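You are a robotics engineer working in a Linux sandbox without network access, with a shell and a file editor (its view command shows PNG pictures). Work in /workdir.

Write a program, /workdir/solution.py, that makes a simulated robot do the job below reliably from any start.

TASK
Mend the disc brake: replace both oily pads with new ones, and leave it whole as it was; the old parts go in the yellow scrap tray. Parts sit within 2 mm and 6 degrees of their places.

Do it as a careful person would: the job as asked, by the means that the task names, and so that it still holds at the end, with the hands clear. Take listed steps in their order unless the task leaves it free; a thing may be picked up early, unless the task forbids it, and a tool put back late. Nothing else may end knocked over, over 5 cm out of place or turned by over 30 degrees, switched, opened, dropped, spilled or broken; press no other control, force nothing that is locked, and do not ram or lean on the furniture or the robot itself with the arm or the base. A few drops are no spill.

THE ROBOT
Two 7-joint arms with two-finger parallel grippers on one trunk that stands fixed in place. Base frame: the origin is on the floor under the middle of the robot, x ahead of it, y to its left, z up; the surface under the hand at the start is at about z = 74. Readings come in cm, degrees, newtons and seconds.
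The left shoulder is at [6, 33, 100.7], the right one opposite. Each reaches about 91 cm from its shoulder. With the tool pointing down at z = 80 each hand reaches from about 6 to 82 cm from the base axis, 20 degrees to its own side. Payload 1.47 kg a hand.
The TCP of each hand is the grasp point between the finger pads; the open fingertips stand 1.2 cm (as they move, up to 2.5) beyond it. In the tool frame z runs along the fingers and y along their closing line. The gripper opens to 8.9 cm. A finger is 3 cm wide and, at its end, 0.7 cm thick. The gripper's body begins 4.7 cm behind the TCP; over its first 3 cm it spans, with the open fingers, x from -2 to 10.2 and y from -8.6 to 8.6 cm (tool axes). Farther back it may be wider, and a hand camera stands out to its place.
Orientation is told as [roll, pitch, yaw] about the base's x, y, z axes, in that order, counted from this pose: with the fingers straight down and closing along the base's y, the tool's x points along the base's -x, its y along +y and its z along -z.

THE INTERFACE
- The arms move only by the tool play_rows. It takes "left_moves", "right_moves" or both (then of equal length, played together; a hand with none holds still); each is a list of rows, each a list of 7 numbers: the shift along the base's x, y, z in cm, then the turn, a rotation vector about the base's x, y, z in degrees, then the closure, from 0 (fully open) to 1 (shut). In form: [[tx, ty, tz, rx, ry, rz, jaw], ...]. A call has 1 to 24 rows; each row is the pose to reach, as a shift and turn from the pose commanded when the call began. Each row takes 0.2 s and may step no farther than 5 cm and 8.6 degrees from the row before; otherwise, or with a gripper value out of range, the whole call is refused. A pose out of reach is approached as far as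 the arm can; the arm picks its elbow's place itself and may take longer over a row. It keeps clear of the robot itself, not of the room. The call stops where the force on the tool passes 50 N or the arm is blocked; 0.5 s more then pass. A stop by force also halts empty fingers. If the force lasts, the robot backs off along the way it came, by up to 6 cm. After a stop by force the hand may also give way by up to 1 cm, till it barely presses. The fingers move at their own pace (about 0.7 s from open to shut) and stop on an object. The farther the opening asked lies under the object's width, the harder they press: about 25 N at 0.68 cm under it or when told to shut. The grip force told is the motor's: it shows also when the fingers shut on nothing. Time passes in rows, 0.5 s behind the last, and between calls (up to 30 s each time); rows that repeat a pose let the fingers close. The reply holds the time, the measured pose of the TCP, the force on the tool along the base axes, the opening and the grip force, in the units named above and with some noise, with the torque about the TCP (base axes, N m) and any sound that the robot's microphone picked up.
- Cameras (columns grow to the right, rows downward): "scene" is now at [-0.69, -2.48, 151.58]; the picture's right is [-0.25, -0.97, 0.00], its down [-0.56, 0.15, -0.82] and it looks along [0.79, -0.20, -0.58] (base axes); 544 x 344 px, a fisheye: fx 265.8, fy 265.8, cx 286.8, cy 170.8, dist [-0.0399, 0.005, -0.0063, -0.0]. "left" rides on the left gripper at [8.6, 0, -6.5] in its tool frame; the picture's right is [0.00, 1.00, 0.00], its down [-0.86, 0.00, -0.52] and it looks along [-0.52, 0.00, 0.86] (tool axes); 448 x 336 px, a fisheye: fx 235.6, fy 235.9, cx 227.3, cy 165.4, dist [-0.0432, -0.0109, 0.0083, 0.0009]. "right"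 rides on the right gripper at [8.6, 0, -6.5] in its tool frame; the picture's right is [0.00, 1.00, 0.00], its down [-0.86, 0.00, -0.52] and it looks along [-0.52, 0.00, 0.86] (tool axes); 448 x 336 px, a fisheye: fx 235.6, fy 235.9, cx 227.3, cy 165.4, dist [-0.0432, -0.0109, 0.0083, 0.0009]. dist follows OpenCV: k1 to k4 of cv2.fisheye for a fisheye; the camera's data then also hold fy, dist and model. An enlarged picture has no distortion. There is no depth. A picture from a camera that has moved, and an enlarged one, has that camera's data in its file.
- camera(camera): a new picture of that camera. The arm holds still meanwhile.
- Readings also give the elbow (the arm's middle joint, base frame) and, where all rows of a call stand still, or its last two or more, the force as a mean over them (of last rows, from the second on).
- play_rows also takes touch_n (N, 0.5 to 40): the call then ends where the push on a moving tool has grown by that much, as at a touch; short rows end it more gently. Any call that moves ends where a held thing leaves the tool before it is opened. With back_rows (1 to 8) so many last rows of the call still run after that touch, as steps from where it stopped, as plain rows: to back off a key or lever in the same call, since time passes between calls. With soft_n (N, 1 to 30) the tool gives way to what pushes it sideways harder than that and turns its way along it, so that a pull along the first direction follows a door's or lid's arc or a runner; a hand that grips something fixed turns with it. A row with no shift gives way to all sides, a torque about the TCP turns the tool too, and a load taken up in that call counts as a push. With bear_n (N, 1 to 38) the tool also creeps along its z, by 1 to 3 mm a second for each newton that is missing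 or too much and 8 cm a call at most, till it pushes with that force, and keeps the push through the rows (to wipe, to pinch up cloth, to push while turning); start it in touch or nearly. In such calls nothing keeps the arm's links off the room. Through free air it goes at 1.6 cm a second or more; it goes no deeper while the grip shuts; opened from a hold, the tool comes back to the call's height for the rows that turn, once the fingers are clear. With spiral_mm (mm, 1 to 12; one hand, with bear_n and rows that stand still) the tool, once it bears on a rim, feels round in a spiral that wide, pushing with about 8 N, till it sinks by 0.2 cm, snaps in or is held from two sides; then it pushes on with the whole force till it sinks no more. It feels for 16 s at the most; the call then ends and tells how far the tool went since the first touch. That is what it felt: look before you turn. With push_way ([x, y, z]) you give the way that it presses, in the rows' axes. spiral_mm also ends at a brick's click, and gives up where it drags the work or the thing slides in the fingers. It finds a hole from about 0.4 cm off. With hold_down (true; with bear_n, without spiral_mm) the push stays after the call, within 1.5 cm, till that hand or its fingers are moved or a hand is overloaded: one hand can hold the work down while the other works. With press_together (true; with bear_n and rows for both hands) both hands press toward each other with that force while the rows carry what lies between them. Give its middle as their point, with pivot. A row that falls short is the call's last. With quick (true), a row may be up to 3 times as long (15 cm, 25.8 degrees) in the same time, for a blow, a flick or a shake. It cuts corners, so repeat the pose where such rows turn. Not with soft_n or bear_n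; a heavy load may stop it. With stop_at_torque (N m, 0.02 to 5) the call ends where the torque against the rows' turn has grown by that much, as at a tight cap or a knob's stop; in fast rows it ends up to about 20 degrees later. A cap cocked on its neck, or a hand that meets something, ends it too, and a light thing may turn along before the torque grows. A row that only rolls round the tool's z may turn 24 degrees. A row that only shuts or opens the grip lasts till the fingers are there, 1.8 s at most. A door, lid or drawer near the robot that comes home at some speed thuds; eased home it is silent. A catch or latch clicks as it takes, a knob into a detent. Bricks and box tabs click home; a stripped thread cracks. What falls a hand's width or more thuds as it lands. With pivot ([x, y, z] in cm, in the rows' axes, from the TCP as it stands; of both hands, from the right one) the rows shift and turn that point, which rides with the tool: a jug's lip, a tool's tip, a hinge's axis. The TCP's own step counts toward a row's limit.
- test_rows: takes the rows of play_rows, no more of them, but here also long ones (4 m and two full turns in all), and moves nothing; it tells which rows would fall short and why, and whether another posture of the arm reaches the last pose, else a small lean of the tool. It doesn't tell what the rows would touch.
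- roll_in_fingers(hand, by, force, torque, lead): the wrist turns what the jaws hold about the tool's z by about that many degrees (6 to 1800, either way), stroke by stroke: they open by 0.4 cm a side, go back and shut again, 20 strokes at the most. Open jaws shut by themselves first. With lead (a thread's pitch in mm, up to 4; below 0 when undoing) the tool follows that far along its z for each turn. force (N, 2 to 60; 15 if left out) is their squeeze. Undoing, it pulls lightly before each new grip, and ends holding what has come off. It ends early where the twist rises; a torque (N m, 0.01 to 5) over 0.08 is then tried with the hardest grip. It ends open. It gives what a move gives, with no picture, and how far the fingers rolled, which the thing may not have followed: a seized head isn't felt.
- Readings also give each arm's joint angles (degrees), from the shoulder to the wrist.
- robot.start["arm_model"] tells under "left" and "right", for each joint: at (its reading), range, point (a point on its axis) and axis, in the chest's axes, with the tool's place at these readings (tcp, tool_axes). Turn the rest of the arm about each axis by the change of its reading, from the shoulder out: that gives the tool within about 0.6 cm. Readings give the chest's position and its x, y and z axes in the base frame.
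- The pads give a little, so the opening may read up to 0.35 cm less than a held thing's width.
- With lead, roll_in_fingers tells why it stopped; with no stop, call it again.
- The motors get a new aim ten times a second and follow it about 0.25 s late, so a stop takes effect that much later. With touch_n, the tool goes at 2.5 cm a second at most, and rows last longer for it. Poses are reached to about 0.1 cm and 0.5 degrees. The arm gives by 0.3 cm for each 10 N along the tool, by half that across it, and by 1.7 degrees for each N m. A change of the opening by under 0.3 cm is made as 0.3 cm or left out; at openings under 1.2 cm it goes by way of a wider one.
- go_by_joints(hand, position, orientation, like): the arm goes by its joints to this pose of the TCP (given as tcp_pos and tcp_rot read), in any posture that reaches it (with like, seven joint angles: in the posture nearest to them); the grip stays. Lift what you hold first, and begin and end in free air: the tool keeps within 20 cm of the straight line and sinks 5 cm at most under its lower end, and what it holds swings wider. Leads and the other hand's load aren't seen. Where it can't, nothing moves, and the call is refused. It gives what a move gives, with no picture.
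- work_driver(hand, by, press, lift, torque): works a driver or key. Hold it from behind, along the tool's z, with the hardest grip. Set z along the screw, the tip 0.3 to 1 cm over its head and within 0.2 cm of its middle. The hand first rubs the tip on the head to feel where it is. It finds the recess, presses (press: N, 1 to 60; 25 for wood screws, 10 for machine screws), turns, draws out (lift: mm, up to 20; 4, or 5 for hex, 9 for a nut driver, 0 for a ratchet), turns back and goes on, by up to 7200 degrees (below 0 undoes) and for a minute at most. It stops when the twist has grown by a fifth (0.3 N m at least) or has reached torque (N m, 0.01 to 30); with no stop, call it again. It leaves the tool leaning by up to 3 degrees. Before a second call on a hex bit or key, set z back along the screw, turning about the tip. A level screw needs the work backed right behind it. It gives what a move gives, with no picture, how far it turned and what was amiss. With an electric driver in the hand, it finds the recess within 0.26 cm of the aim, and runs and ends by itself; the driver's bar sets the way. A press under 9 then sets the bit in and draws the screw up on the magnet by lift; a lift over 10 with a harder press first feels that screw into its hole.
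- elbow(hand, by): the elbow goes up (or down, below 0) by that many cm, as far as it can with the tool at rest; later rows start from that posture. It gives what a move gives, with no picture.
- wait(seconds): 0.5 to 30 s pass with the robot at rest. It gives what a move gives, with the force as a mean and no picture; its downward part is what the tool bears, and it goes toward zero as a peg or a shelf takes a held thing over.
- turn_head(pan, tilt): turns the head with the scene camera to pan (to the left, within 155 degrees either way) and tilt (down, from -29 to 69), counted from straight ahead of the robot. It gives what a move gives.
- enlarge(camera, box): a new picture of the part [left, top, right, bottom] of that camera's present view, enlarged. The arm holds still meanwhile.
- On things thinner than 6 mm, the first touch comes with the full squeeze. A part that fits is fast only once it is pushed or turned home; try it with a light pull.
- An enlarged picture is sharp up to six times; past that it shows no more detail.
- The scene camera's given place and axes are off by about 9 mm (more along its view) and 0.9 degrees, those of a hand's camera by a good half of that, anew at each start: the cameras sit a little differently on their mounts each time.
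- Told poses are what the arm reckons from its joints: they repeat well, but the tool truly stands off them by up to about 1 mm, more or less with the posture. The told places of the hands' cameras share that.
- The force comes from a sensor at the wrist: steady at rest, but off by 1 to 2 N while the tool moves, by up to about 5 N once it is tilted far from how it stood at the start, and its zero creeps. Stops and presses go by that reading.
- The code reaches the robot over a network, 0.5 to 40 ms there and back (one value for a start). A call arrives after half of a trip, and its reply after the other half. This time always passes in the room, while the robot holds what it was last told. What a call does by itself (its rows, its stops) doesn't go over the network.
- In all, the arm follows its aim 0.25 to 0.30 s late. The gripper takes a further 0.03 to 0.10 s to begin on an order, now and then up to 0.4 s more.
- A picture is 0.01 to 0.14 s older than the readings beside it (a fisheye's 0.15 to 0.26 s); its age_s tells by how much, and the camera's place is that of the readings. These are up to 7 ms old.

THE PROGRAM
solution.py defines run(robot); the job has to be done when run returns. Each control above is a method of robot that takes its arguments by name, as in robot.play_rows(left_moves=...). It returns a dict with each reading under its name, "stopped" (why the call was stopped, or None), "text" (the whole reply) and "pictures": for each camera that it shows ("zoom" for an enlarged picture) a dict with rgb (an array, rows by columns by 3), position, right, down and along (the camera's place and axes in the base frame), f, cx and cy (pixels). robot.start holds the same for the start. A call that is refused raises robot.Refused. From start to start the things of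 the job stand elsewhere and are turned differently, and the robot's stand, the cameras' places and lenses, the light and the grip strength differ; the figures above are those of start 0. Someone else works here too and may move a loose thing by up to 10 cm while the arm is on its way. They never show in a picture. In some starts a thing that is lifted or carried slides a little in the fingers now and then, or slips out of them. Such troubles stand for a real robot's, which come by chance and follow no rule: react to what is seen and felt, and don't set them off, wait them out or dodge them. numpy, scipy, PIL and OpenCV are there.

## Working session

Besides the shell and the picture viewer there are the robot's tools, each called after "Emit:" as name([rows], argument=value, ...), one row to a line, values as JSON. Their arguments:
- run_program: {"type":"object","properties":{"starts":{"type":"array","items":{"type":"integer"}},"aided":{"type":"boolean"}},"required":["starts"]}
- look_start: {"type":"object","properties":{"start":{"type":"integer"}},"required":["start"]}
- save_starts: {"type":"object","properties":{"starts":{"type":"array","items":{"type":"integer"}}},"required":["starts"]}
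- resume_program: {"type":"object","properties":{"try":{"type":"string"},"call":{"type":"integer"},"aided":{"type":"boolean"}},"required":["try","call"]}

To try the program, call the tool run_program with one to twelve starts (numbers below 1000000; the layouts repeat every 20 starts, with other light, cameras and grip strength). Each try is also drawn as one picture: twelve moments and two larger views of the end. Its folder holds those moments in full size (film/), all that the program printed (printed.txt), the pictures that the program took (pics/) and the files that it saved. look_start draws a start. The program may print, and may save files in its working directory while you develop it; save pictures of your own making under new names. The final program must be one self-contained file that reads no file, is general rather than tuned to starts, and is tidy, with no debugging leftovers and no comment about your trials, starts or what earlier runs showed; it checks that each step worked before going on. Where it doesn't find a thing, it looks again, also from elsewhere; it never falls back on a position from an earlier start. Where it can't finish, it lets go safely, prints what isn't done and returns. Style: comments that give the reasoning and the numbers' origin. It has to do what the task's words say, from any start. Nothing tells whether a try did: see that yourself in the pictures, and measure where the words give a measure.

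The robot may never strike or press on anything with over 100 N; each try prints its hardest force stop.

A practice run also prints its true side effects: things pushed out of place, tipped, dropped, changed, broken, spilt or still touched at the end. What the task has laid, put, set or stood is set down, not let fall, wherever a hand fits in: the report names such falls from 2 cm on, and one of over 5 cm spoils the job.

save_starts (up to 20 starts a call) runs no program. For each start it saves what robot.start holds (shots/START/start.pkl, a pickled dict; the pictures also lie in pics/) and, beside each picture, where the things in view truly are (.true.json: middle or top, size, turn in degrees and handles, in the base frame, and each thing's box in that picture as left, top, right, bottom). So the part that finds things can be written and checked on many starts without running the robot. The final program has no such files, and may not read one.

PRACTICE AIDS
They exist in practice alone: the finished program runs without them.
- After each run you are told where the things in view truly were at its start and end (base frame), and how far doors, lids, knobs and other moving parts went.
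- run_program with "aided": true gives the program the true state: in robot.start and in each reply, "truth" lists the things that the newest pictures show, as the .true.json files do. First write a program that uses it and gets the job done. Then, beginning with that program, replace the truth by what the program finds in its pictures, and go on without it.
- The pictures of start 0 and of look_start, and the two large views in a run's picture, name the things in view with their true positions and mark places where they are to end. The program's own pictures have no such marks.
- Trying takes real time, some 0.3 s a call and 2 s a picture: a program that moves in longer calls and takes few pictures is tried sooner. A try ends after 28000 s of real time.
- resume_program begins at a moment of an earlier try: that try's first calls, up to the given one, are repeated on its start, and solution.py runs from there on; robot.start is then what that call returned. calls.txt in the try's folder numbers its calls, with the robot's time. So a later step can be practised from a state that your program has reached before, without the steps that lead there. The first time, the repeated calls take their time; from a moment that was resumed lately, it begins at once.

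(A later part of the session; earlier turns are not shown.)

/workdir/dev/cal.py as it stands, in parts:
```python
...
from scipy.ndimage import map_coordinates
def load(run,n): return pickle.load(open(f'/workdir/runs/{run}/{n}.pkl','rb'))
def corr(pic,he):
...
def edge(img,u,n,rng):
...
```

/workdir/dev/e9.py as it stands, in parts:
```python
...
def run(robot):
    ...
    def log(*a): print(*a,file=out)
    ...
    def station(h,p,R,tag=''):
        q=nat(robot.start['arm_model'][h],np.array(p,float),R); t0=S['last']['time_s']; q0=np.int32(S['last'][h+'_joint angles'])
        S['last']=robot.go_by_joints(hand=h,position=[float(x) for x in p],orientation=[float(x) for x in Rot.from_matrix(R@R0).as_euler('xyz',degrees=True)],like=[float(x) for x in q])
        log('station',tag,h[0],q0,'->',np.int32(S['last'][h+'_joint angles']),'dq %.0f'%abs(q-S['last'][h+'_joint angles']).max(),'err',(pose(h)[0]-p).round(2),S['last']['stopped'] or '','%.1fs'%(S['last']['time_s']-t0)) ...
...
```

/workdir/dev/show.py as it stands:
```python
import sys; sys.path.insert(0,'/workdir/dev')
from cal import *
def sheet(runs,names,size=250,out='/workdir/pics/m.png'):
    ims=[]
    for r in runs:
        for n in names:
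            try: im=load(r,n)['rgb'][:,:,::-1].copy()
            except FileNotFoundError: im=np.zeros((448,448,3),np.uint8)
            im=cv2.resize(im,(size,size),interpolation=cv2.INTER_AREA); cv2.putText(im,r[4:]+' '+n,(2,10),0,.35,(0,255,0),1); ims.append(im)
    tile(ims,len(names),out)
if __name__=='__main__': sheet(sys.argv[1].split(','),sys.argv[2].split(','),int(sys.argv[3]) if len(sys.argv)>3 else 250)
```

View /workdir/pics/m.png

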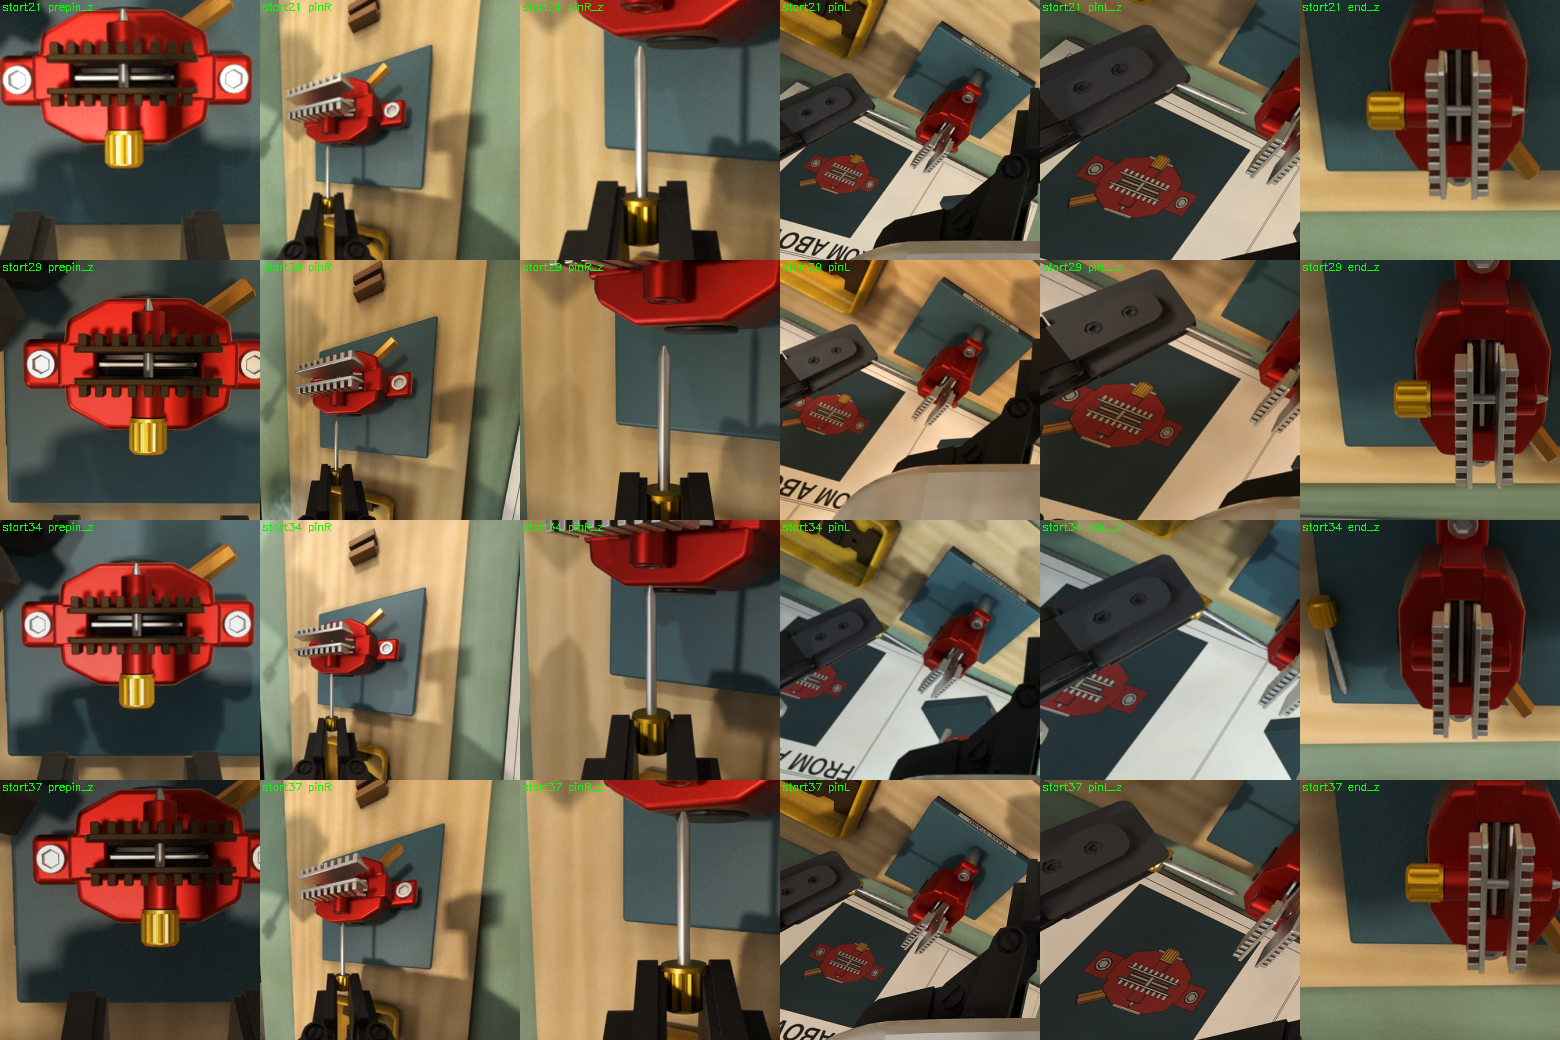

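```bash
cd /workdir; python3 dev/show.py 015_start21,015_start29,015_start34,015_start37 scene,right1,left3,hover-1,tray1,oldheld1 250
```

```text
(no output)
```

View /workdir/pics/m.png

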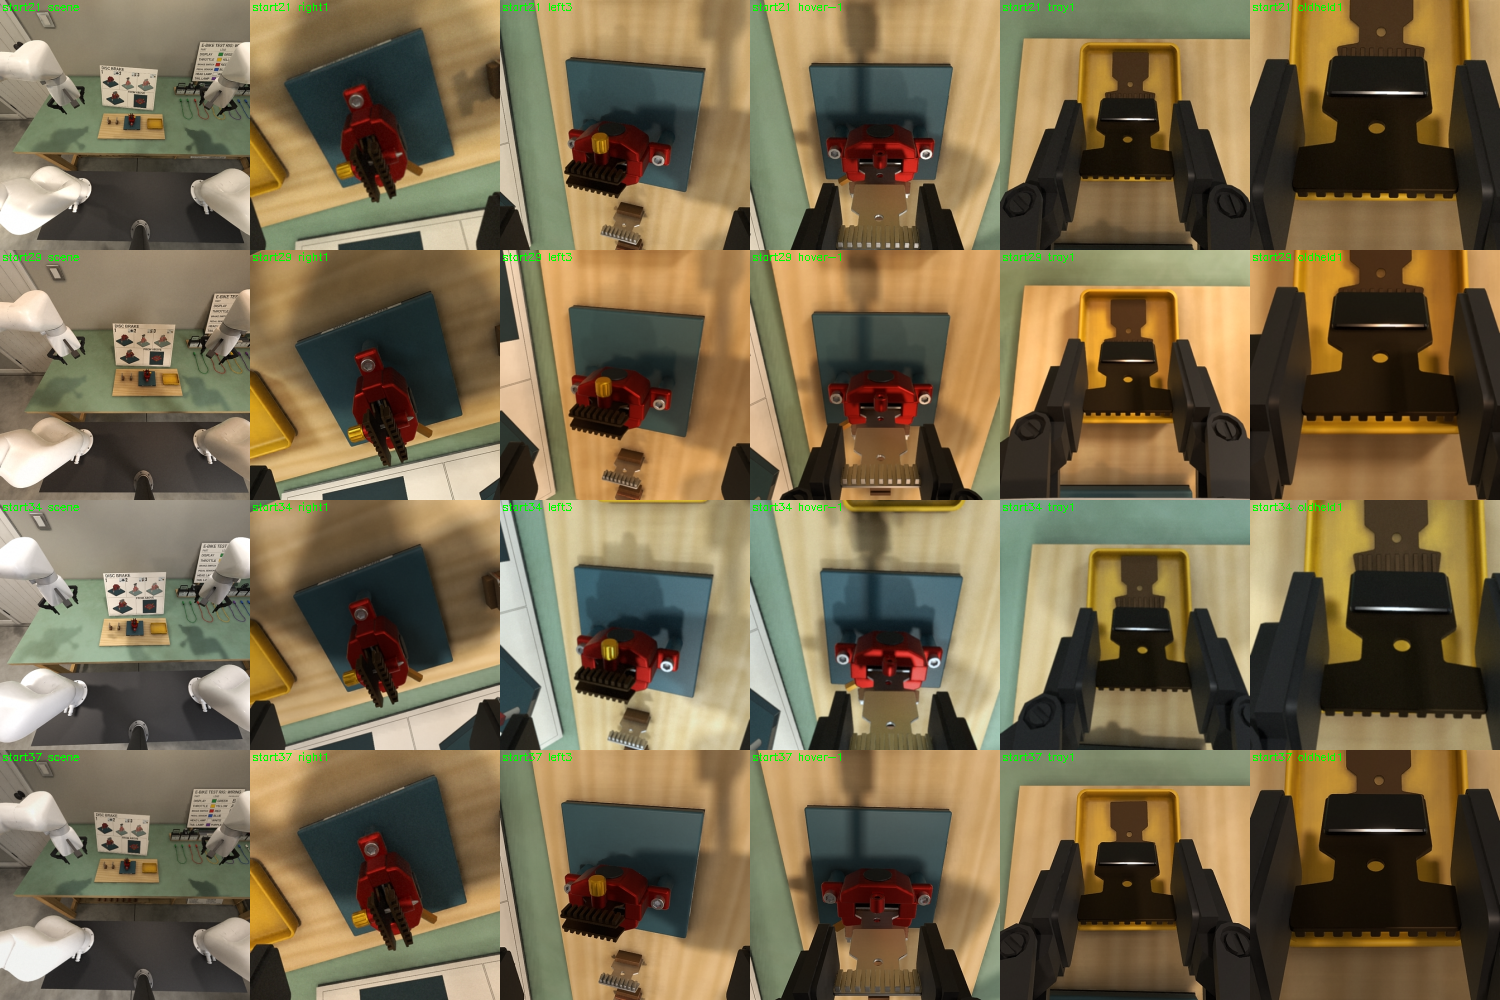

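```bash
mkdir -p /workdir/src; cd /workdir; cat > src/a_geom.py <<'E'
import cv2
import numpy as np
from scipy.ndimage import map_coordinates
from scipy.optimize import least_squares
from scipy.spatial.transform import Rotation

X, Y, Z = np.eye(3)


def turn(axis, degrees=1.0):
    """Rotation matrix (or a stack of them) for the rotation vector axis * degrees."""
    return Rotation.from_rotvec(np.multiply.outer(degrees, axis), degrees=True).as_matrix()


def rotvec(axes):
    return Rotation.from_matrix(axes).as_rotvec(degrees=True)


def unit(v):
    return v / np.maximum(np.linalg.norm(v, axis=-1, keepdims=True), 1e-9)


def grid(*ranges):
    """Every combination of the given values, one per row."""
    return np.stack(np.meshgrid(*ranges, indexing="ij"), -1).reshape(-1, len(ranges)).astype(float)


def span(half, step):
    n = round(half / step)
    return np.arange(-n, n + 1) * step


class Pose:
    """A frame: its origin and its axes (as columns), told in the parent frame."""

    def __init__(self, at=(0, 0, 0), axes=np.eye(3)):
        self.at, self.axes = np.array(at, float), np.array(axes, float)

    def __call__(self, points):
        return np.asarray(points, float) @ self.axes.T + self.at

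    def __mul__(self, other):
        return Pose(self(other.at), self.axes @ other.axes)

    def inverse(self):
        return Pose(-self.axes.T @ self.at, self.axes.T)

    def local(self, points):
        return (np.asarray(points, float) - self.at) @ self.axes

    def shifted(self, by):
        return Pose(self.at + by, self.axes)

    def nudged(self, six):
        """Shifted by six[:3] and turned by the rotation vector six[3:], both in its own axes."""
        return self * Pose(six[:3], turn(six[3:]))
E
cat > src/c_view.py <<'E'
class View:
    """An enlarged (hence undistorted) picture and where it was taken from."""

    def __init__(self, picture, mount=np.zeros(6)):
        self.rgb = picture["rgb"].astype(np.float32)
        self.size = np.array(self.rgb.shape[1::-1])
        self.focal = picture["f"]
        self.centre = np.array([picture["cx"], picture["cy"]])
        u, _, vt = np.linalg.svd(np.column_stack([picture[k] for k in ("right", "down", "along")]))
        self.told = Pose(picture["position"], u @ vt)
        self.camera = self.told.nudged(mount)
        self._layers = {}

    def pixels(self, points, camera=None):
        p = (camera or self.camera).local(points)
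        return self.centre + self.focal * p[..., :2] / np.maximum(p[..., 2:], 1.0)

    def inside(self, pixels, margin=2):
        return ((pixels >= margin) & (pixels < self.size - 1 - margin)).all(-1)

    def scale(self, point):
        """Pixels per cm at that point."""
        return self.focal / np.linalg.norm(point - self.camera.at)

    def layer(self, name, blur=1.0):
        """One colour measure of the picture, as rows x columns x channels.

        They are logarithms or ratios, so that a shadow or a dim start does not weaken an edge;
        the 12 grey levels added keep the grain of the darkest parts from blowing up."""
        key = name, round(blur, 1)
        if key not in self._layers:
            r, g, b = np.log(cv2.GaussianBlur(self.rgb, (0, 0), max(blur, 0.6)) + 12).transpose(2, 0, 1)
            self._layers[key] = np.dstack({
                "warm": [r - b],                              # wood is warm, the plate and steel are not
                "red": [r - g],
                "yellow": [g - b],
                "wood": [np.exp(r) / 100 - 0.6 * np.exp(b) / 100],   # bright and warm
                "any": [(r + g + b) / 3, r - b, r - g],       # for an edge of unknown colours
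            }[name])
        return self._layers[key]

    def read(self, name, points, blur=1.0):
        """That measure where the points show (nearest pixel); NaN outside the picture."""
        px = np.rint(self.pixels(points)).astype(np.int32)
        values = self.layer(name, blur)[np.clip(px[..., 1], 0, self.size[1] - 1), np.clip(px[..., 0], 0, self.size[0] - 1)]
        values[~self.inside(px, 0)] = np.nan
        return values

    def find_edges(self, name, pixels, normals, reach, signed):
        """Along each normal, the offset (within +-reach pixels) and the strength of the best edge."""
        steps = span(reach + 1, 0.5)
        along = normals[:, ::-1] * [1, -1]
        line = (pixels[:, None, None] + steps[:, None, None] * normals[:, None, None]
                + np.array([-1.5, 0, 1.5])[:, None] * along[:, None, None])
        layer = self.layer(name)
        profile = np.stack([map_coordinates(layer[..., c], [line[..., 1], line[..., 0]], order=1, mode="nearest").mean(2)
                            for c in range(layer.shape[2])], -1)
        slope = np.gradient(profile, 0.5, axis=1)
        slope = slope[..., 0] if signed else np.linalg.norm(slope, axis=-1)
        # of two edges of like strength the nearer one is the more likely
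        k = np.clip((slope * (1 - 0.5 * (steps / (reach + 1)) ** 2)).argmax(1), 1, len(steps) - 2)
        a, b, c = (slope[np.arange(len(k)), k + d] for d in (-1, 0, 1))
        peak = np.clip(0.25 * (a - c) / np.minimum(a - 2 * b + c, -1e-9), -0.5, 0.5)
        return steps[k] + peak, b


def fit_edges(views, model, guess, spread, layer, reaches, faint, signed=False):
    """Moves a model's edges onto the pictures' edges.

    model(x, i) gives the camera pose, points and outward directions across the edges for view i;
    spread is how far each number may plausibly be from its guess; reaches (cm) narrow round by round.
    Returns the numbers and, per view, which points have an edge within a pixel of them."""
    x = guess = np.array(guess, float)
    for reach in reaches:
        marks = []
        for i, view in enumerate(views):
            camera, points, along, out = model(x, i)
            px = view.pixels(points, camera)
            normal = unit(view.pixels(points + 0.02 * along, camera) - px)[:, ::-1] * [1, -1]
            if signed:
                normal *= np.sign(((view.pixels(points + 0.02 * out, camera) - px) * normal).sum(1))[:, None]
            reach_px = max(2.0, reach * view.scale(points.mean(0)))
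            offset, strength = view.find_edges(layer, px, normal, reach_px, signed)
            weight = view.inside(px, 4) * np.clip(strength / faint - 0.5, 0, 1)
            marks.append((px + offset[:, None] * normal, normal, weight, max(0.5, reach_px / 5)))

        def misses(x):
            return [((view.pixels(*model(x, i)[1::-1]) - m[0]) * m[1]).sum(1) for i, (view, m) in enumerate(zip(views, marks))]

        for _ in range(3):      # reweighted least squares with Cauchy weights
            weights = [m[2] / np.hypot(m[3], miss) for m, miss in zip(marks, misses(x))]
            x = least_squares(lambda x: np.concatenate([w * miss for w, miss in zip(weights, misses(x))] + [(x - guess) / spread]),
                              x, x_scale=spread, max_nfev=3).x
    return x, [(m[2] > 0.3) & (abs(miss) < 1.2) for m, miss in zip(marks, misses(x))]
E
cat > src/d_plate.py <<'E'
PLATE_HALF, PLATE_THICK = 6.0, 1.0


def upright(x, y, z, yaw):
    return Pose([x, y, z], turn(Z, yaw))


def box_rim(half_x, half_y, count, corner):
    """Points round a level rectangle, with the directions along and out of its sides."""
    rows = []
    for out, half, length in ((X, half_x, half_y), (-X, half_x, half_y), (Y, half_y, half_x), (-Y, half_y, half_x)):
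        along = np.cross(Z, out)
        rows += [(half * out + s * along, along, out) for s in np.linspace(corner - length, length - corner, count)]
    return tuple(np.array(column) for column in zip(*rows))


def box_outline(rim, height, eye):
    """The outline of a box as seen from eye: where a side wall shows, its lower edge."""
    points, along, out = rim
    return points - np.outer(((eye - points) * out).sum(1) > 0, height * Z), along, out


PLATE_RIM = box_rim(PLATE_HALF, PLATE_HALF, 24, 0.6)


def search_box(view, layer, sign, rim, height, near, reach, yaws):
    """The level pose near the given one at which the box's outline has the most contrast."""
    points, _, out = box_outline([part[::2] for part in rim], height, near.local(view.camera.at))
    shifts = grid(span(reach, 0.4), span(reach, 0.4), [0])[:, None]
    blur = 0.15 * view.scale(near.at)
    best = -1, near
    for yaw in yaws:
        pose = Pose(near.at, near.axes @ turn(Z, yaw))
        outer, inner = (view.read(layer, pose(points + side * out) + shifts, blur)[..., 0] for side in (0.45, -0.45))
        score = np.nan_to_num(np.clip(sign * (outer - inner) / 0.3, -0.5, 1)).mean(1)
        if score.max() > best[0]:
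            best = score.max(), pose.shifted(shifts[score.argmax(), 0])
    return best


def level_nudge(pose, x):
    return pose * upright(*x)


def fit_plate(view, near, reach=1.2):
    score, pose = search_box(view, "warm", 1, PLATE_RIM, PLATE_THICK, near, reach, span(3 * reach + 3, 3))
    points, along, out = box_outline(PLATE_RIM, PLATE_THICK, pose.local(view.camera.at))

    def model(x, _):
        p = level_nudge(pose, x)
        return view.camera, p(points), along @ p.axes.T, out @ p.axes.T

    x, (hits,) = fit_edges([view], model, np.zeros(4), np.array([1, 1, 0.02, 5]), "wood", (0.5, 0.2, 0.08), 0.03, True)
    return level_nudge(pose, x), hits.reshape(4, -1).mean(1), score


def calibrate(views, near):
    """The plate's pose and the camera's offset on its mount, from views of the plate."""
    starts = []
    for view in views:
        view.camera = view.told
        pose = search_box(view, "warm", 1, PLATE_RIM, PLATE_THICK, near, 3.2, span(6, 3))[1]
        starts.append(pose)
    outlines = [box_outline(PLATE_RIM, PLATE_THICK, near.local(view.told.at)) for view in views]

    def model(x, i):
        p = level_nudge(near, x[:4])
        points, along, out = outlines[i]
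        return views[i].told.nudged(x[4:]), p(points), along @ p.axes.T, out @ p.axes.T

    spread = np.array([3, 3, 2, 10, 1, 1, 1, 1, 1, 1.0])
    corners = [view.pixels(pose(outline[0][::12])) for view, pose, outline in zip(views, starts, outlines)]
    x = least_squares(lambda x: np.concatenate([(view.pixels(model(x, i)[1][::12], model(x, i)[0]) - corners[i]).ravel() / 8
                                                for i, view in enumerate(views)] + [x / spread]), np.zeros(10), loss="soft_l1").x
    x, hits = fit_edges(views, model, x, spread, "wood", (0.8, 0.4, 0.2, 0.1, 0.08), 0.03, True)
    return level_nudge(near, x[:4]), x[4:], [h.mean() for h in hits]
E
cat > dev/lib.py <<'E'
import glob,pickle,sys,time
for f in sorted(glob.glob('/workdir/src/[a-h]_*.py')): exec(compile(open(f).read(),f,'exec'))
np.set_printoptions(suppress=True,linewidth=170,precision=3)
def load(run,n): return pickle.load(open(f'/workdir/runs/{run}/{n}.pkl','rb'))
def truth(p,name): return [t for t in p['truth'] if t['name']==name]
RUNS=[r.split('/')[-1] for r in sorted(glob.glob('/workdir/runs/01[45]_*'))]
def yawof(p): return np.degrees(np.arctan2(p.axes[1,0],p.axes[0,0]))
def tile(ims,cols,name='/workdir/pics/m.png'):
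    H=max(i.shape[0] for i in ims);W=max(i.shape[1] for i in ims)
    M=np.zeros((-(-len(ims)//cols)*H,cols*W,3),np.uint8)
    for k,i in enumerate(ims): M[k//cols*H:k//cols*H+i.shape[0],k%cols*W:k%cols*W+i.shape[1]]=i
    cv2.imwrite(name,M)
def draw(view,pts=None,hits=None,size=None,label='',gain=1.3):
    im=(255*(view.rgb[:,:,::-1]/255)**(1/gain)).astype(np.uint8).copy(); k=1 if size is None else size/im.shape[1]
    im=cv2.resize(im,None,fx=k,fy=k,interpolation=cv2.INTER_AREA if k<1 else cv2.INTER_CUBIC)
    if pts is not None:
        for i,u in enumerate(view.pixels(pts)): cv2.circle(im,tuple(np.int32(((u+.5)*k-.5)*16)),12,(0,255,0) if hits is None or hits[i] else (255,0,255),-1,cv2.LINE_AA,4)
    cv2.putText(im,label,(2,11),0,.4,(255,255,255),1); return im
E
cat > dev/v1.py <<'E'
exec(open('/workdir/dev/lib.py').read())
out={}
for r in RUNS:
    C=np.array(truth(load(r,'scene'),'brake caliper')[0]['centre']); s=r[4:]
    for h in('right','left'):
        t=time.time(); views=[View(load(r,f'{h}{i}')) for i in range(5)]
        pose,mount,q=calibrate(views,upright(C[0]+.8,C[1]-.6,75.9,2)); out[r,h]=(pose.at,pose.axes,mount)
        s+=f' | {(pose.at-C*[1,1,0]).round(2)} {yawof(pose):.2f} {mount.round(2)} {min(q):.2f}'
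    print(s,'%.1fs'%(time.time()-t))
pickle.dump(out,open('/workdir/dev/mounts.pkl','wb'))
E
python3 dev/v1.py
```

```text
start11 | [ 0.03 -0.02 75.99] 0.59 [-0.09  0.28  0.29  0.38  0.54  0.05] 0.75 | [-0.13  0.16 75.93] 1.40 [-0.73  0.51  0.42 -0.15  0.46 -1.02] 0.68 0.5s
start17 | [-0.06  0.04 75.96] 0.63 [ 0.04 -0.48  0.08  0.22  0.28 -0.79] 0.72 | [ 0.11  0.   75.87] -0.10 [-0.57  0.42 -0.64  0.07 -0.4   0.33] 0.76 0.5s
start31 | [-0.05  0.03 76.  ] 0.05 [-0.01  0.09 -0.06  0.33 -0.28  0.01] 0.74 | [ 0.14 -0.09 75.88] -0.02 [-0.07 -0.46  0.09  0.27  0.25  0.55] 0.78 0.5s
start51 | [ 0.07 -0.03 75.96] 0.40 [-0.19 -0.04 -0.1   0.55  0.17 -0.83] 0.74 | [-0.1   0.19 75.84] -0.43 [-0.15  0.16 -0.44 -0.04 -0.34  0.15] 0.51 0.5s
start20 | [-0.02  0.07 75.95] 0.04 [ 0.54 -0.02 -0.03 -0.03 -0.38 -0.6 ] 0.72 | [-0.06 -0.05 75.89] -0.49 [ 0.35 -0.03  0.22  0.91 -0.37  0.05] 0.69 0.5s
start21 | [ 0.06 -0.07 75.95] -0.22 [0.45 0.76 0.52 0.5  0.11 0.28] 0.70 | [-0.04  0.07 75.94] -1.06 [ 0.42  0.03 -0.44  0.17 -0.76  0.53] 0.77 0.5s
start23 | [-0.03 -0.04 76.14] -0.47 [ 0.31 -0.14 -0.16  0.31 -0.2   0.13] 0.64 | [ 0.05  0.17 75.72] -0.26 [ 0.33 -0.03  1.18  0.42  0.04 -0.16] 0.56 0.5s
start24 | [ 0.05 -0.05 75.95] 0.19 [ 0.27  0.3   0.79  0.34 -0.07 -0.47] 0.68 | [ 0.02  0.14 75.9 ] -0.54 [ 0.25  0.35  0.09  0.84 -0.11  0.22] 0.77 0.7s
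start28 | [ 0.01  0.09 76.04] -0.51 [ 0.28  0.22 -0.81  0.49 -0.4   0.68] 0.61 | [-0.12 -0.06 75.92] -0.28 [-0.16 -0.08  0.78  0.28 -0.27  0.52] 0.77 0.5s
start29 | [-0.11  0.06 76.06] -1.05 [ 0.01 -0.11  0.26  0.39 -0.63  0.84] 0.73 | [ 0.04 -0.05 75.78] 0.37 [-0.11  0.47 -0.96  0.44  0.72 -0.86] 0.76 0.5s
start32 | [ 0.02  0.07 75.99] -0.57 [-0.1   0.07  0.    0.94 -0.1   0.17] 0.70 | [-0.1  -0.08 75.75] -0.45 [-0.09  0.39 -0.02  0.36 -0.35  0.36] 0.75 0.5s
start33 | [ 0.12  0.03 75.89] 0.77 [ 0.18  0.    0.16  0.28 -0.08 -0.66] 0.62 | [-0.08  0.05 75.91] -0.15 [-0.5  -0.17 -0.19  0.27 -0.3   0.2 ] 0.76 0.5s
start34 | [ 0.22 -0.08 75.85] 2.17 [-0.17  0.14 -0.86  0.48  1.01 -1.53] 0.57 | [ 0.02  0.18 75.8 ] 0.97 [-0.47 -0.3  -0.3   0.74 -0.35 -1.  ] 0.66 0.5s
start35 | [-0.02 -0.18 75.94] 0.51 [-0.41  0.49  0.29  0.33  0.41 -0.51] 0.73 | [ 0.05  0.15 75.85] 0.86 [-0.34  0.31  0.9  -0.71  0.46 -0.47] 0.78 0.6s
start37 | [-0.17 -0.02 75.91] -0.10 [-0.46  0.77  0.58  0.28 -0.55  0.64] 0.56 | [ 0.15  0.07 75.7 ] -1.96 [ 0.46  0.6   0.35  0.81 -0.62  2.02] 0.62 0.7s
start39 | [-0.05  0.03 75.91] -0.72 [ 0.31 -0.09  0.32  0.24  0.04  0.29] 0.75 | [ 0.13  0.09 75.83] -0.91 [ 0.28  0.15 -0.39  0.2   0.17 -0.13] 0.78 0.7s
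```

```bash
cd /workdir; cat > dev/v2.py <<'E'
exec(open('/workdir/dev/lib.py').read())
M=pickle.load(open('/workdir/dev/mounts.pkl','rb')); ims=[]
r='015_start21'
for r,h,i in [('015_start21','right',1),('015_start34','right',0),('015_start34','right',3),('015_start37','left',2),('015_start37','left',4),('015_start23','left',1)]:
    at,ax,m=M[r,h]; v=View(load(r,f'{h}{i}'),m); P=Pose(at,ax)
    pts=P(box_outline(PLATE_RIM,1.0,P.local(v.camera.at))[0]); ims.append(draw(v,pts,size=520,label=f'{r} {h}{i}'))
tile(ims,3)
for r in RUNS[4:12]:
  for h in('right','left'):
    at,ax,m=M[r,h]; P=Pose(at,ax); o=[]
    for i in range(5):
        v=View(load(r,f'{h}{i}'),m); pts,al,ou=box_outline(PLATE_RIM,1.0,P.local(v.camera.at))
        def model(x,_):
            p=P*upright(*x); return v.camera,p(pts),al@p.axes.T,ou@p.axes.T
        x,(hit,)=fit_edges([v],model,np.zeros(4),np.array([1,1,1,5.]),'wood',(.3,.1,.08),.03,True); o.append('%5.2f %5.2f %5.2f %5.2f'%tuple(x))
    print(r[9:],h[0],' | '.join(o))
E
python3 dev/v2.py; python3 -c "
import pickle
p=pickle.load(open('/workdir/runs/015_start34/right1.pkl','rb')); print({k:v for k,v in p.items() if k not in('rgb','truth','state')}); print(p['state']['right_tcp_pos'],p['state']['right_tcp_rot'])"
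```

```text
20 r -0.02 -0.01 -0.02  0.00 |  0.04 -0.00 -0.03 -0.06 |  0.02 -0.00  0.03 -0.02 |  0.00  0.02  0.02  0.15 |  0.00 -0.00 -0.01 -0.03
20 l -0.01 -0.00  0.00 -0.00 |  0.00 -0.00 -0.03 -0.01 |  0.10 -0.01  0.03 -0.08 |  0.04 -0.00  0.00 -0.13 | -0.00  0.01 -0.01  0.05
21 r -0.02  0.06  0.04 -0.04 |  0.02  0.00  0.00 -0.02 |  0.09 -0.00 -0.01 -0.02 |  0.01  0.01  0.07  0.08 | -0.01 -0.01 -0.01 -0.03
21 l -0.02 -0.04  0.01 -0.01 |  0.00 -0.01  0.00  0.01 |  0.02 -0.00 -0.00  0.06 |  0.03  0.01 -0.01 -0.16 | -0.01  0.01 -0.01  0.04
23 r -0.00 -0.01 -0.04 -0.05 | -0.02  0.01  0.02 -0.05 |  0.17  0.00  0.02 -0.03 |  0.00 -0.00 -0.00 -0.01 |  0.00 -0.00  0.00  0.04
23 l -0.05 -0.00 -0.09 -0.03 |  0.00 -0.00  0.00  0.00 |  0.10  0.00  0.02 -0.10 |  0.03 -0.02  0.07 -0.12 | -0.01  0.01 -0.02  0.05
24 r -0.00 -0.01  0.02 -0.03 |  0.01  0.01  0.00 -0.01 |  0.15 -0.00  0.00  0.01 | -0.01  0.01  0.02  0.07 | -0.00  0.00 -0.02  0.00
24 l -0.02 -0.01  0.04 -0.01 |  0.02 -0.00  0.00 -0.02 |  0.03  0.00  0.02 -0.02 |  0.01 -0.01  0.01 -0.11 | -0.00  0.01 -0.04  0.05
28 r -0.06  0.01 -0.06 -0.01 |  0.01  0.00 -0.01  0.01 |  0.01  0.01  0.03 -0.04 |  0.02  0.00  0.03  0.04 |  0.00 -0.02 -0.04 -0.00
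28 l -0.02 -0.00 -0.01  0.01 | -0.01 -0.01  0.01 -0.01 |  0.03 -0.00  0.00 -0.06 |  0.01  0.01  0.02 -0.05 | -0.01  0.01 -0.00  0.02
29 r -0.03  0.01  0.03 -0.01 |  0.03  0.00 -0.07 -0.02 |  0.02  0.01  0.04  0.02 |  0.00 -0.00  0.01  0.02 |  0.01 -0.00 -0.02  0.01
29 l -0.02  0.00  0.03 -0.01 |  0.00 -0.01 -0.05  0.02 |  0.01 -0.01  0.03  0.02 |  0.04 -0.00 -0.01 -0.18 |  0.00  0.01 -0.01  0.04
32 r -0.03  0.07  0.01 -0.06 |  0.00  0.00 -0.02 -0.03 |  0.05  0.01  0.06  0.05 |  0.04 -0.01  0.02  0.07 |  0.00 -0.02 -0.03 -0.01
32 l -0.01  0.01  0.00  0.02 |  0.00 -0.00 -0.02 -0.03 |  0.02 -0.01  0.02  0.02 |  0.01 -0.03  0.03 -0.13 | -0.00  0.01 -0.01  0.03
33 r -0.08 -0.02 -0.07  0.02 |  0.02  0.01  0.00  0.04 |  0.04  0.00  0.03  0.08 |  0.02  0.02  0.03  0.12 | -0.01 -0.01 -0.02 -0.05
33 l -0.03  0.01 -0.00 -0.01 |  0.01 -0.01 -0.00  0.00 |  0.03 -0.00 -0.01  0.02 |  0.01 -0.01  0.05 -0.04 | -0.01  0.01 -0.00 -0.01
{'position': array([35.37,  5.72, 97.4 ]), 'right': array([0.3416, 0.9399, 0.0017]), 'down': array([ 0.8027, -0.2927,  0.5196]), 'along': array([ 0.4889, -0.1761, -0.8544]), 'f': 464.5, 'cx': 235.4, 'cy': 264.6, 'age_s': 0.185, 'hand': 'right'}
[43.41, 2.8, 90.92] [0.0, -0.1, -20.1]
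```

View /workdir/pics/m.png

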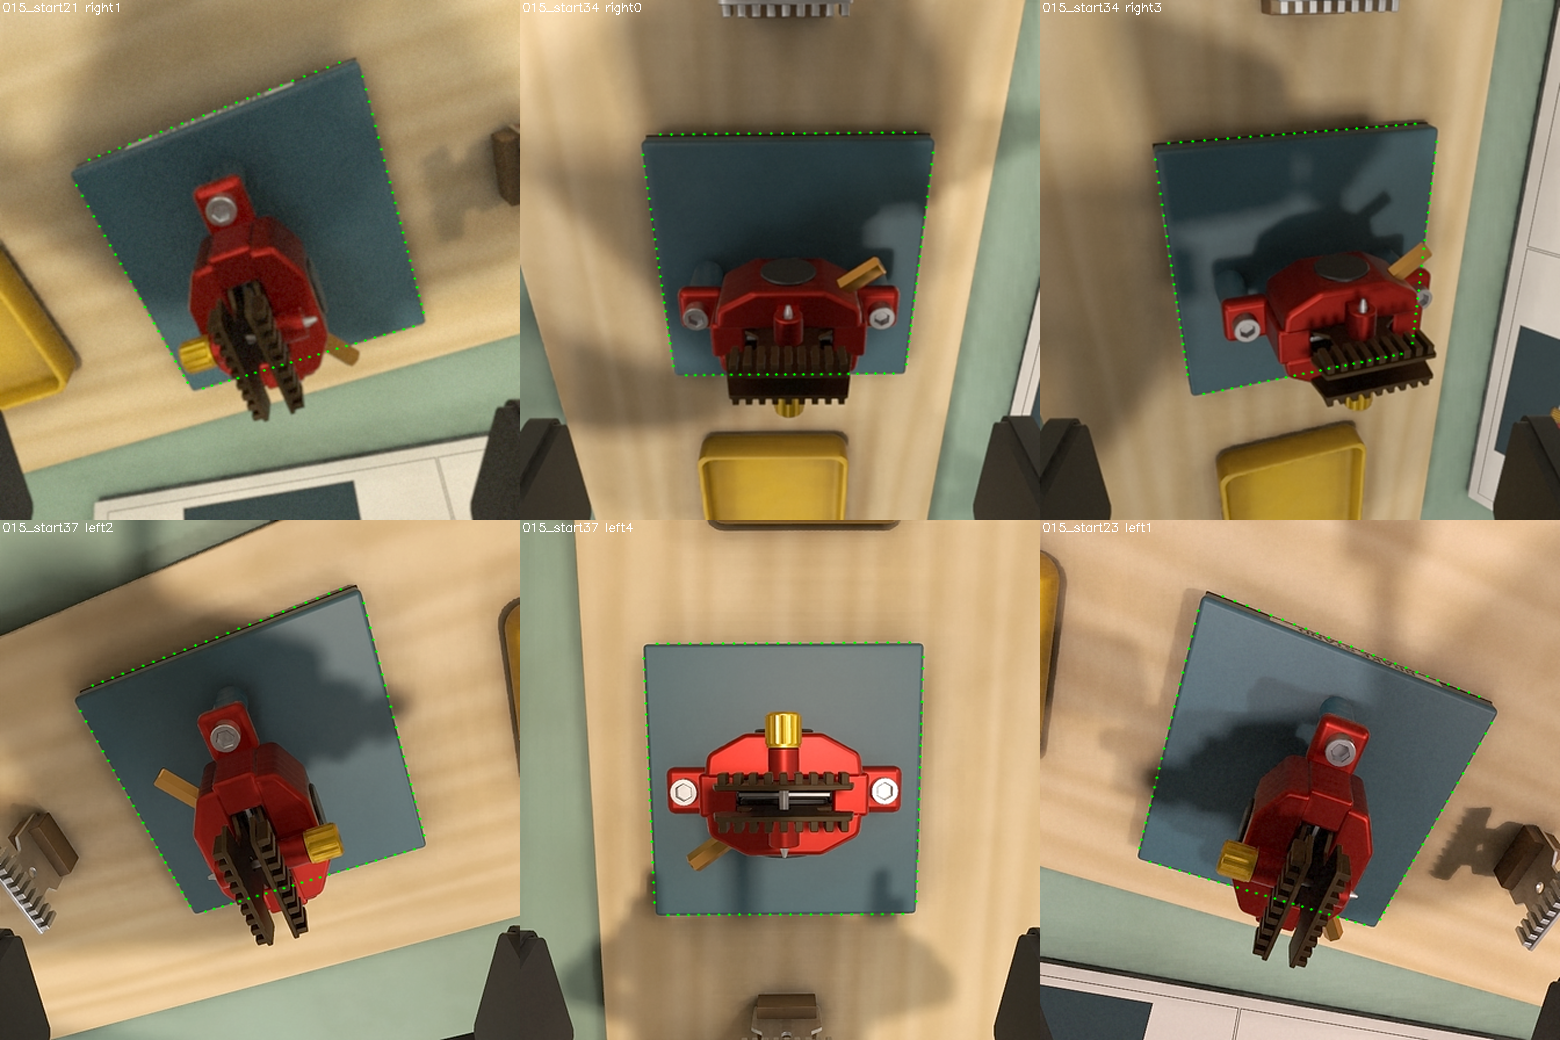

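```bash
cd /workdir; cat > dev/v3.py <<'E'
exec(open('/workdir/dev/lib.py').read())
M=pickle.load(open('/workdir/dev/mounts.pkl','rb')); T=[]; out={}
for r in RUNS:
  for h in('right','left'):
    at,ax,m=M[r,h]; P=Pose(at,ax); o=[]
    for i in range(5):
        v=View(load(r,f'{h}{i}'),m); eye=P.local(v.camera.at)
        def model(x,_):
            pts,al,ou=box_outline(PLATE_RIM,x[6],eye)
            p=P.nudged(x[:6]); return v.camera,p(pts),al@p.axes.T,ou@p.axes.T
        x,(hit,)=fit_edges([v],model,np.r_[np.zeros(6),1.],np.array([1,1,1,1,1,3,.5]),'wood',(.3,.15,.08),.03,True); o.append(np.r_[x,hit.mean()])
    T.append(o)
T=np.array(T); print(T[0::2].mean(0)); print(T[1::2].mean(0)); print(T.std(0))
ims=[]
for r,h,i in [('015_start37','left',2),('015_start21','right',3),('015_start34','right',1)]:
    at,ax,m=M[r,h]; v=View(load(r,f'{h}{i}'),m); P=Pose(at,ax); e=P.local(v.camera.at); k=np.argmax(abs(e[:2])); c=np.zeros(3); c[k]=6*np.sign(e[k]); c[1-k]=5.5
    u=v.pixels(P(c)).astype(int); ims.append(cv2.resize(v.rgb[u[1]-25:u[1]+25,u[0]-25:u[0]+25,::-1].astype(np.uint8),None,fx=7,fy=7,interpolation=cv2.INTER_CUBIC))
tile(ims,3)
E
python3 dev/v3.py
```

```text
[[-0.024 -0.017 -0.015  0.26   0.002 -0.005  1.128  0.885]
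 [ 0.043  0.    -0.011  0.112  0.218 -0.005  1.17   0.763]
 [-0.037  0.001  0.    -0.025 -0.266  0.016  1.412  0.898]
 [ 0.016  0.009  0.027  0.067  0.162  0.056  1.012  0.751]
 [-0.006 -0.017 -0.01   0.425 -0.058 -0.011  1.     1.   ]]
[[-0.023  0.019 -0.005 -0.206  0.014 -0.003  1.092  0.876]
 [ 0.046 -0.001 -0.006 -0.194  0.362 -0.016  1.255  0.872]
 [-0.036  0.001 -0.003 -0.148 -0.366  0.012  1.469  0.908]
 [ 0.021  0.05  -0.017 -0.08  -0.303 -0.129  1.235  0.79 ]
 [-0.006  0.016 -0.01  -0.311 -0.073  0.01   1.     1.   ]]
[[0.02  0.041 0.035 0.28  0.134 0.035 0.13  0.053]
 [0.018 0.003 0.019 0.171 0.16  0.025 0.067 0.067]
 [0.021 0.005 0.016 0.135 0.169 0.032 0.32  0.016]
 [0.023 0.054 0.053 0.23  0.494 0.117 0.217 0.039]
 [0.013 0.018 0.011 0.395 0.248 0.037 0.    0.   ]]
```

View /workdir/pics/m.png

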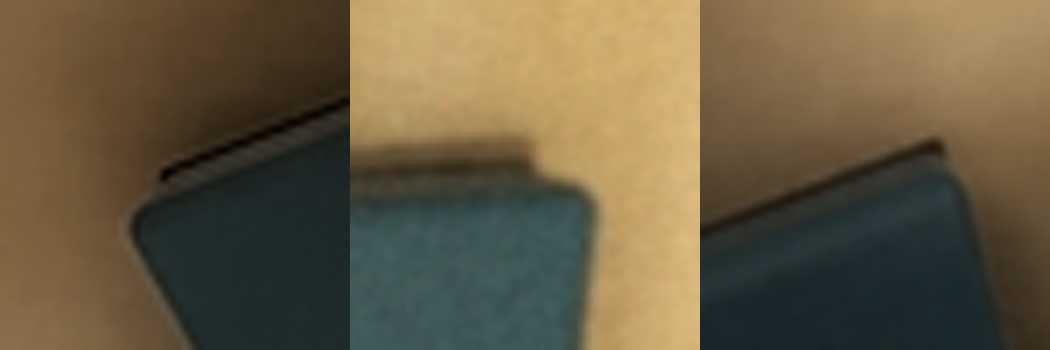

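```bash
cd /workdir; cat > dev/v4.py <<'E'
exec(open('/workdir/dev/lib.py').read())
R0=np.diag([-1.,1,-1]); CAM=Pose([8.6,0,-6.5],np.array([[0,1,0],[-.856,0,-.517],[-.517,0,.856]]).T)
def tool(eye,yaw,pitch=0,ty=0):
    R=turn(Y,ty)@turn(Z,yaw)@turn(Y,pitch)@R0; return Pose(np.array(eye)-R@CAM.at,R)
def old(yaw,pitch,ty):
    R=turn(Y,ty)@turn(Z,yaw)@turn(Y,pitch)@R0; return tool(-24*R@[-.45,0,.893],yaw,pitch,ty)
def lines(t,x,nu):
    cam=(Pose(t.at+nu[:3],turn(nu[3:])@t.axes)*CAM).nudged(x[4:]); P=upright(*x[:4]); pts,al,ou=box_rim(6,6,2,2.5); k=(((t*CAM).at-pts)*ou).sum(1)<0
    pts,al=pts[k],al[k]; c0=t*CAM; pr=lambda c,p:(lambda q:q[:,:2]/q[:,2:]*480)(c.local(p))
    n=unit(pr(c0,pts+.1*al)-pr(c0,pts))[:,::-1]*[1,-1]; return (pr(cam,P(pts))*n).sum(1)
def jac(f,n): return np.array([(f(np.eye(n)[i]*1e-3)-f(np.zeros(n)))/1e-3 for i in range(n)]).T
def cov(ts):
    H=np.diag(1/np.array([3,3,2,10,.5,.5,.5,.5,.5,.5])**2)
    for t in ts:
        A=jac(lambda x:lines(t,x,np.zeros(6)),10); B=jac(lambda nu:lines(t,np.zeros(10),nu),6)
        S=B@np.diag(np.array([.04]*3+[.08]*3)**2)@B.T+np.eye(len(A))*.25**2; H+=A.T@np.linalg.solve(S,A)
    Cv=np.linalg.inv(H); g=jac(lambda m:(CAM.nudged(m)*CAM.inverse())([0,0,2.5]),6)
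    fov=[]
    for t in ts:
        q=(t*CAM).local(grid([-6,6],[-6,6],[0])); r=np.hypot(q[:,0],q[:,1]); u=q[:,:2]/r[:,None]*np.arctan2(r,q[:,2])[:,None]*233; fov.append(int((abs(u)/[224,168]).max()*100))
    print('plate',np.sqrt(np.diag(Cv))[:4].round(2),'rot',np.sqrt(np.diag(Cv))[7:].round(2),'at grip',np.sqrt(np.diag(g@Cv[4:,4:]@g.T)).round(3),fov,'tcpz',[int(t.at[2]+76) for t in ts])
cov([old(*a) for a in [(90,0,0),(20,0,0),(160,0,0),(90,0,-18),(90,22,0)]])
cov([tool([0,-5.5,31],90,5),tool([-9,-3,22],15),tool([9,-3,22],165),tool([-5.5,-3,21],90,22),tool([5.5,-3,21],90,22),tool([0,-16,20],90,-12)])
cov([tool([0,-5.5,31],90,5),tool([-9,-3,22],15),tool([9,-3,22],165),tool([-5.5,-3,21],90,22),tool([5.5,-3,21],90,22),tool([0,-18,19],90,-20)])
cov([tool([0,-5.5,31],90,5),tool([-9,-3,22],15),tool([9,-3,22],165),tool([-5.5,-3,21],90,22),tool([5.5,-3,21],90,22)])
cov([tool([-9,-3,22],15),tool([9,-3,22],165),tool([-5.5,-5.5,28],90,8),tool([5.5,-5.5,28],90,8),tool([0,0,22],90,28),tool([0,-16,20],90,-15)])
cov([tool([-9,-3,22],15),tool([9,-3,22],165),tool([-9,-10,22],90),tool([9,-10,22],90),tool([0,0,22],90,28),tool([0,-16,20],90,-15),tool([0,-5.5,32],90,5)])
E
python3 dev/v4.py
```

```text
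plate [0.03 0.03 0.11 0.43] rot [0.16 0.22 0.38] at grip [0.054 0.042 0.114] [43, 54, 54, 46, 44] tcpz [90, 90, 90, 90, 90]
plate [0.03 0.03 0.1  0.23] rot [0.12 0.12 0.21] at grip [0.044 0.035 0.1  ] [64, 61, 61, 52, 52, 39] tcpz [99, 91, 91, 87, 87, 91]
plate [0.03 0.03 0.09 0.22] rot [0.12 0.12 0.2 ] at grip [0.043 0.035 0.09 ] [64, 61, 61, 52, 52, 44] tcpz [99, 91, 91, 87, 87, 91]
plate [0.03 0.03 0.13 0.24] rot [0.12 0.12 0.23] at grip [0.049 0.036 0.13 ] [64, 61, 61, 52, 52] tcpz [99, 91, 91, 87, 87]
plate [0.03 0.03 0.09 0.26] rot [0.13 0.15 0.23] at grip [0.048 0.037 0.093] [61, 61, 58, 58, 43, 46] tcpz [91, 91, 96, 96, 88, 91]
plate [0.03 0.03 0.09 0.21] rot [0.12 0.15 0.18] at grip [0.045 0.039 0.092] [61, 61, 62, 62, 43, 46, 64] tcpz [91, 91, 91, 91, 88, 91, 100]
```

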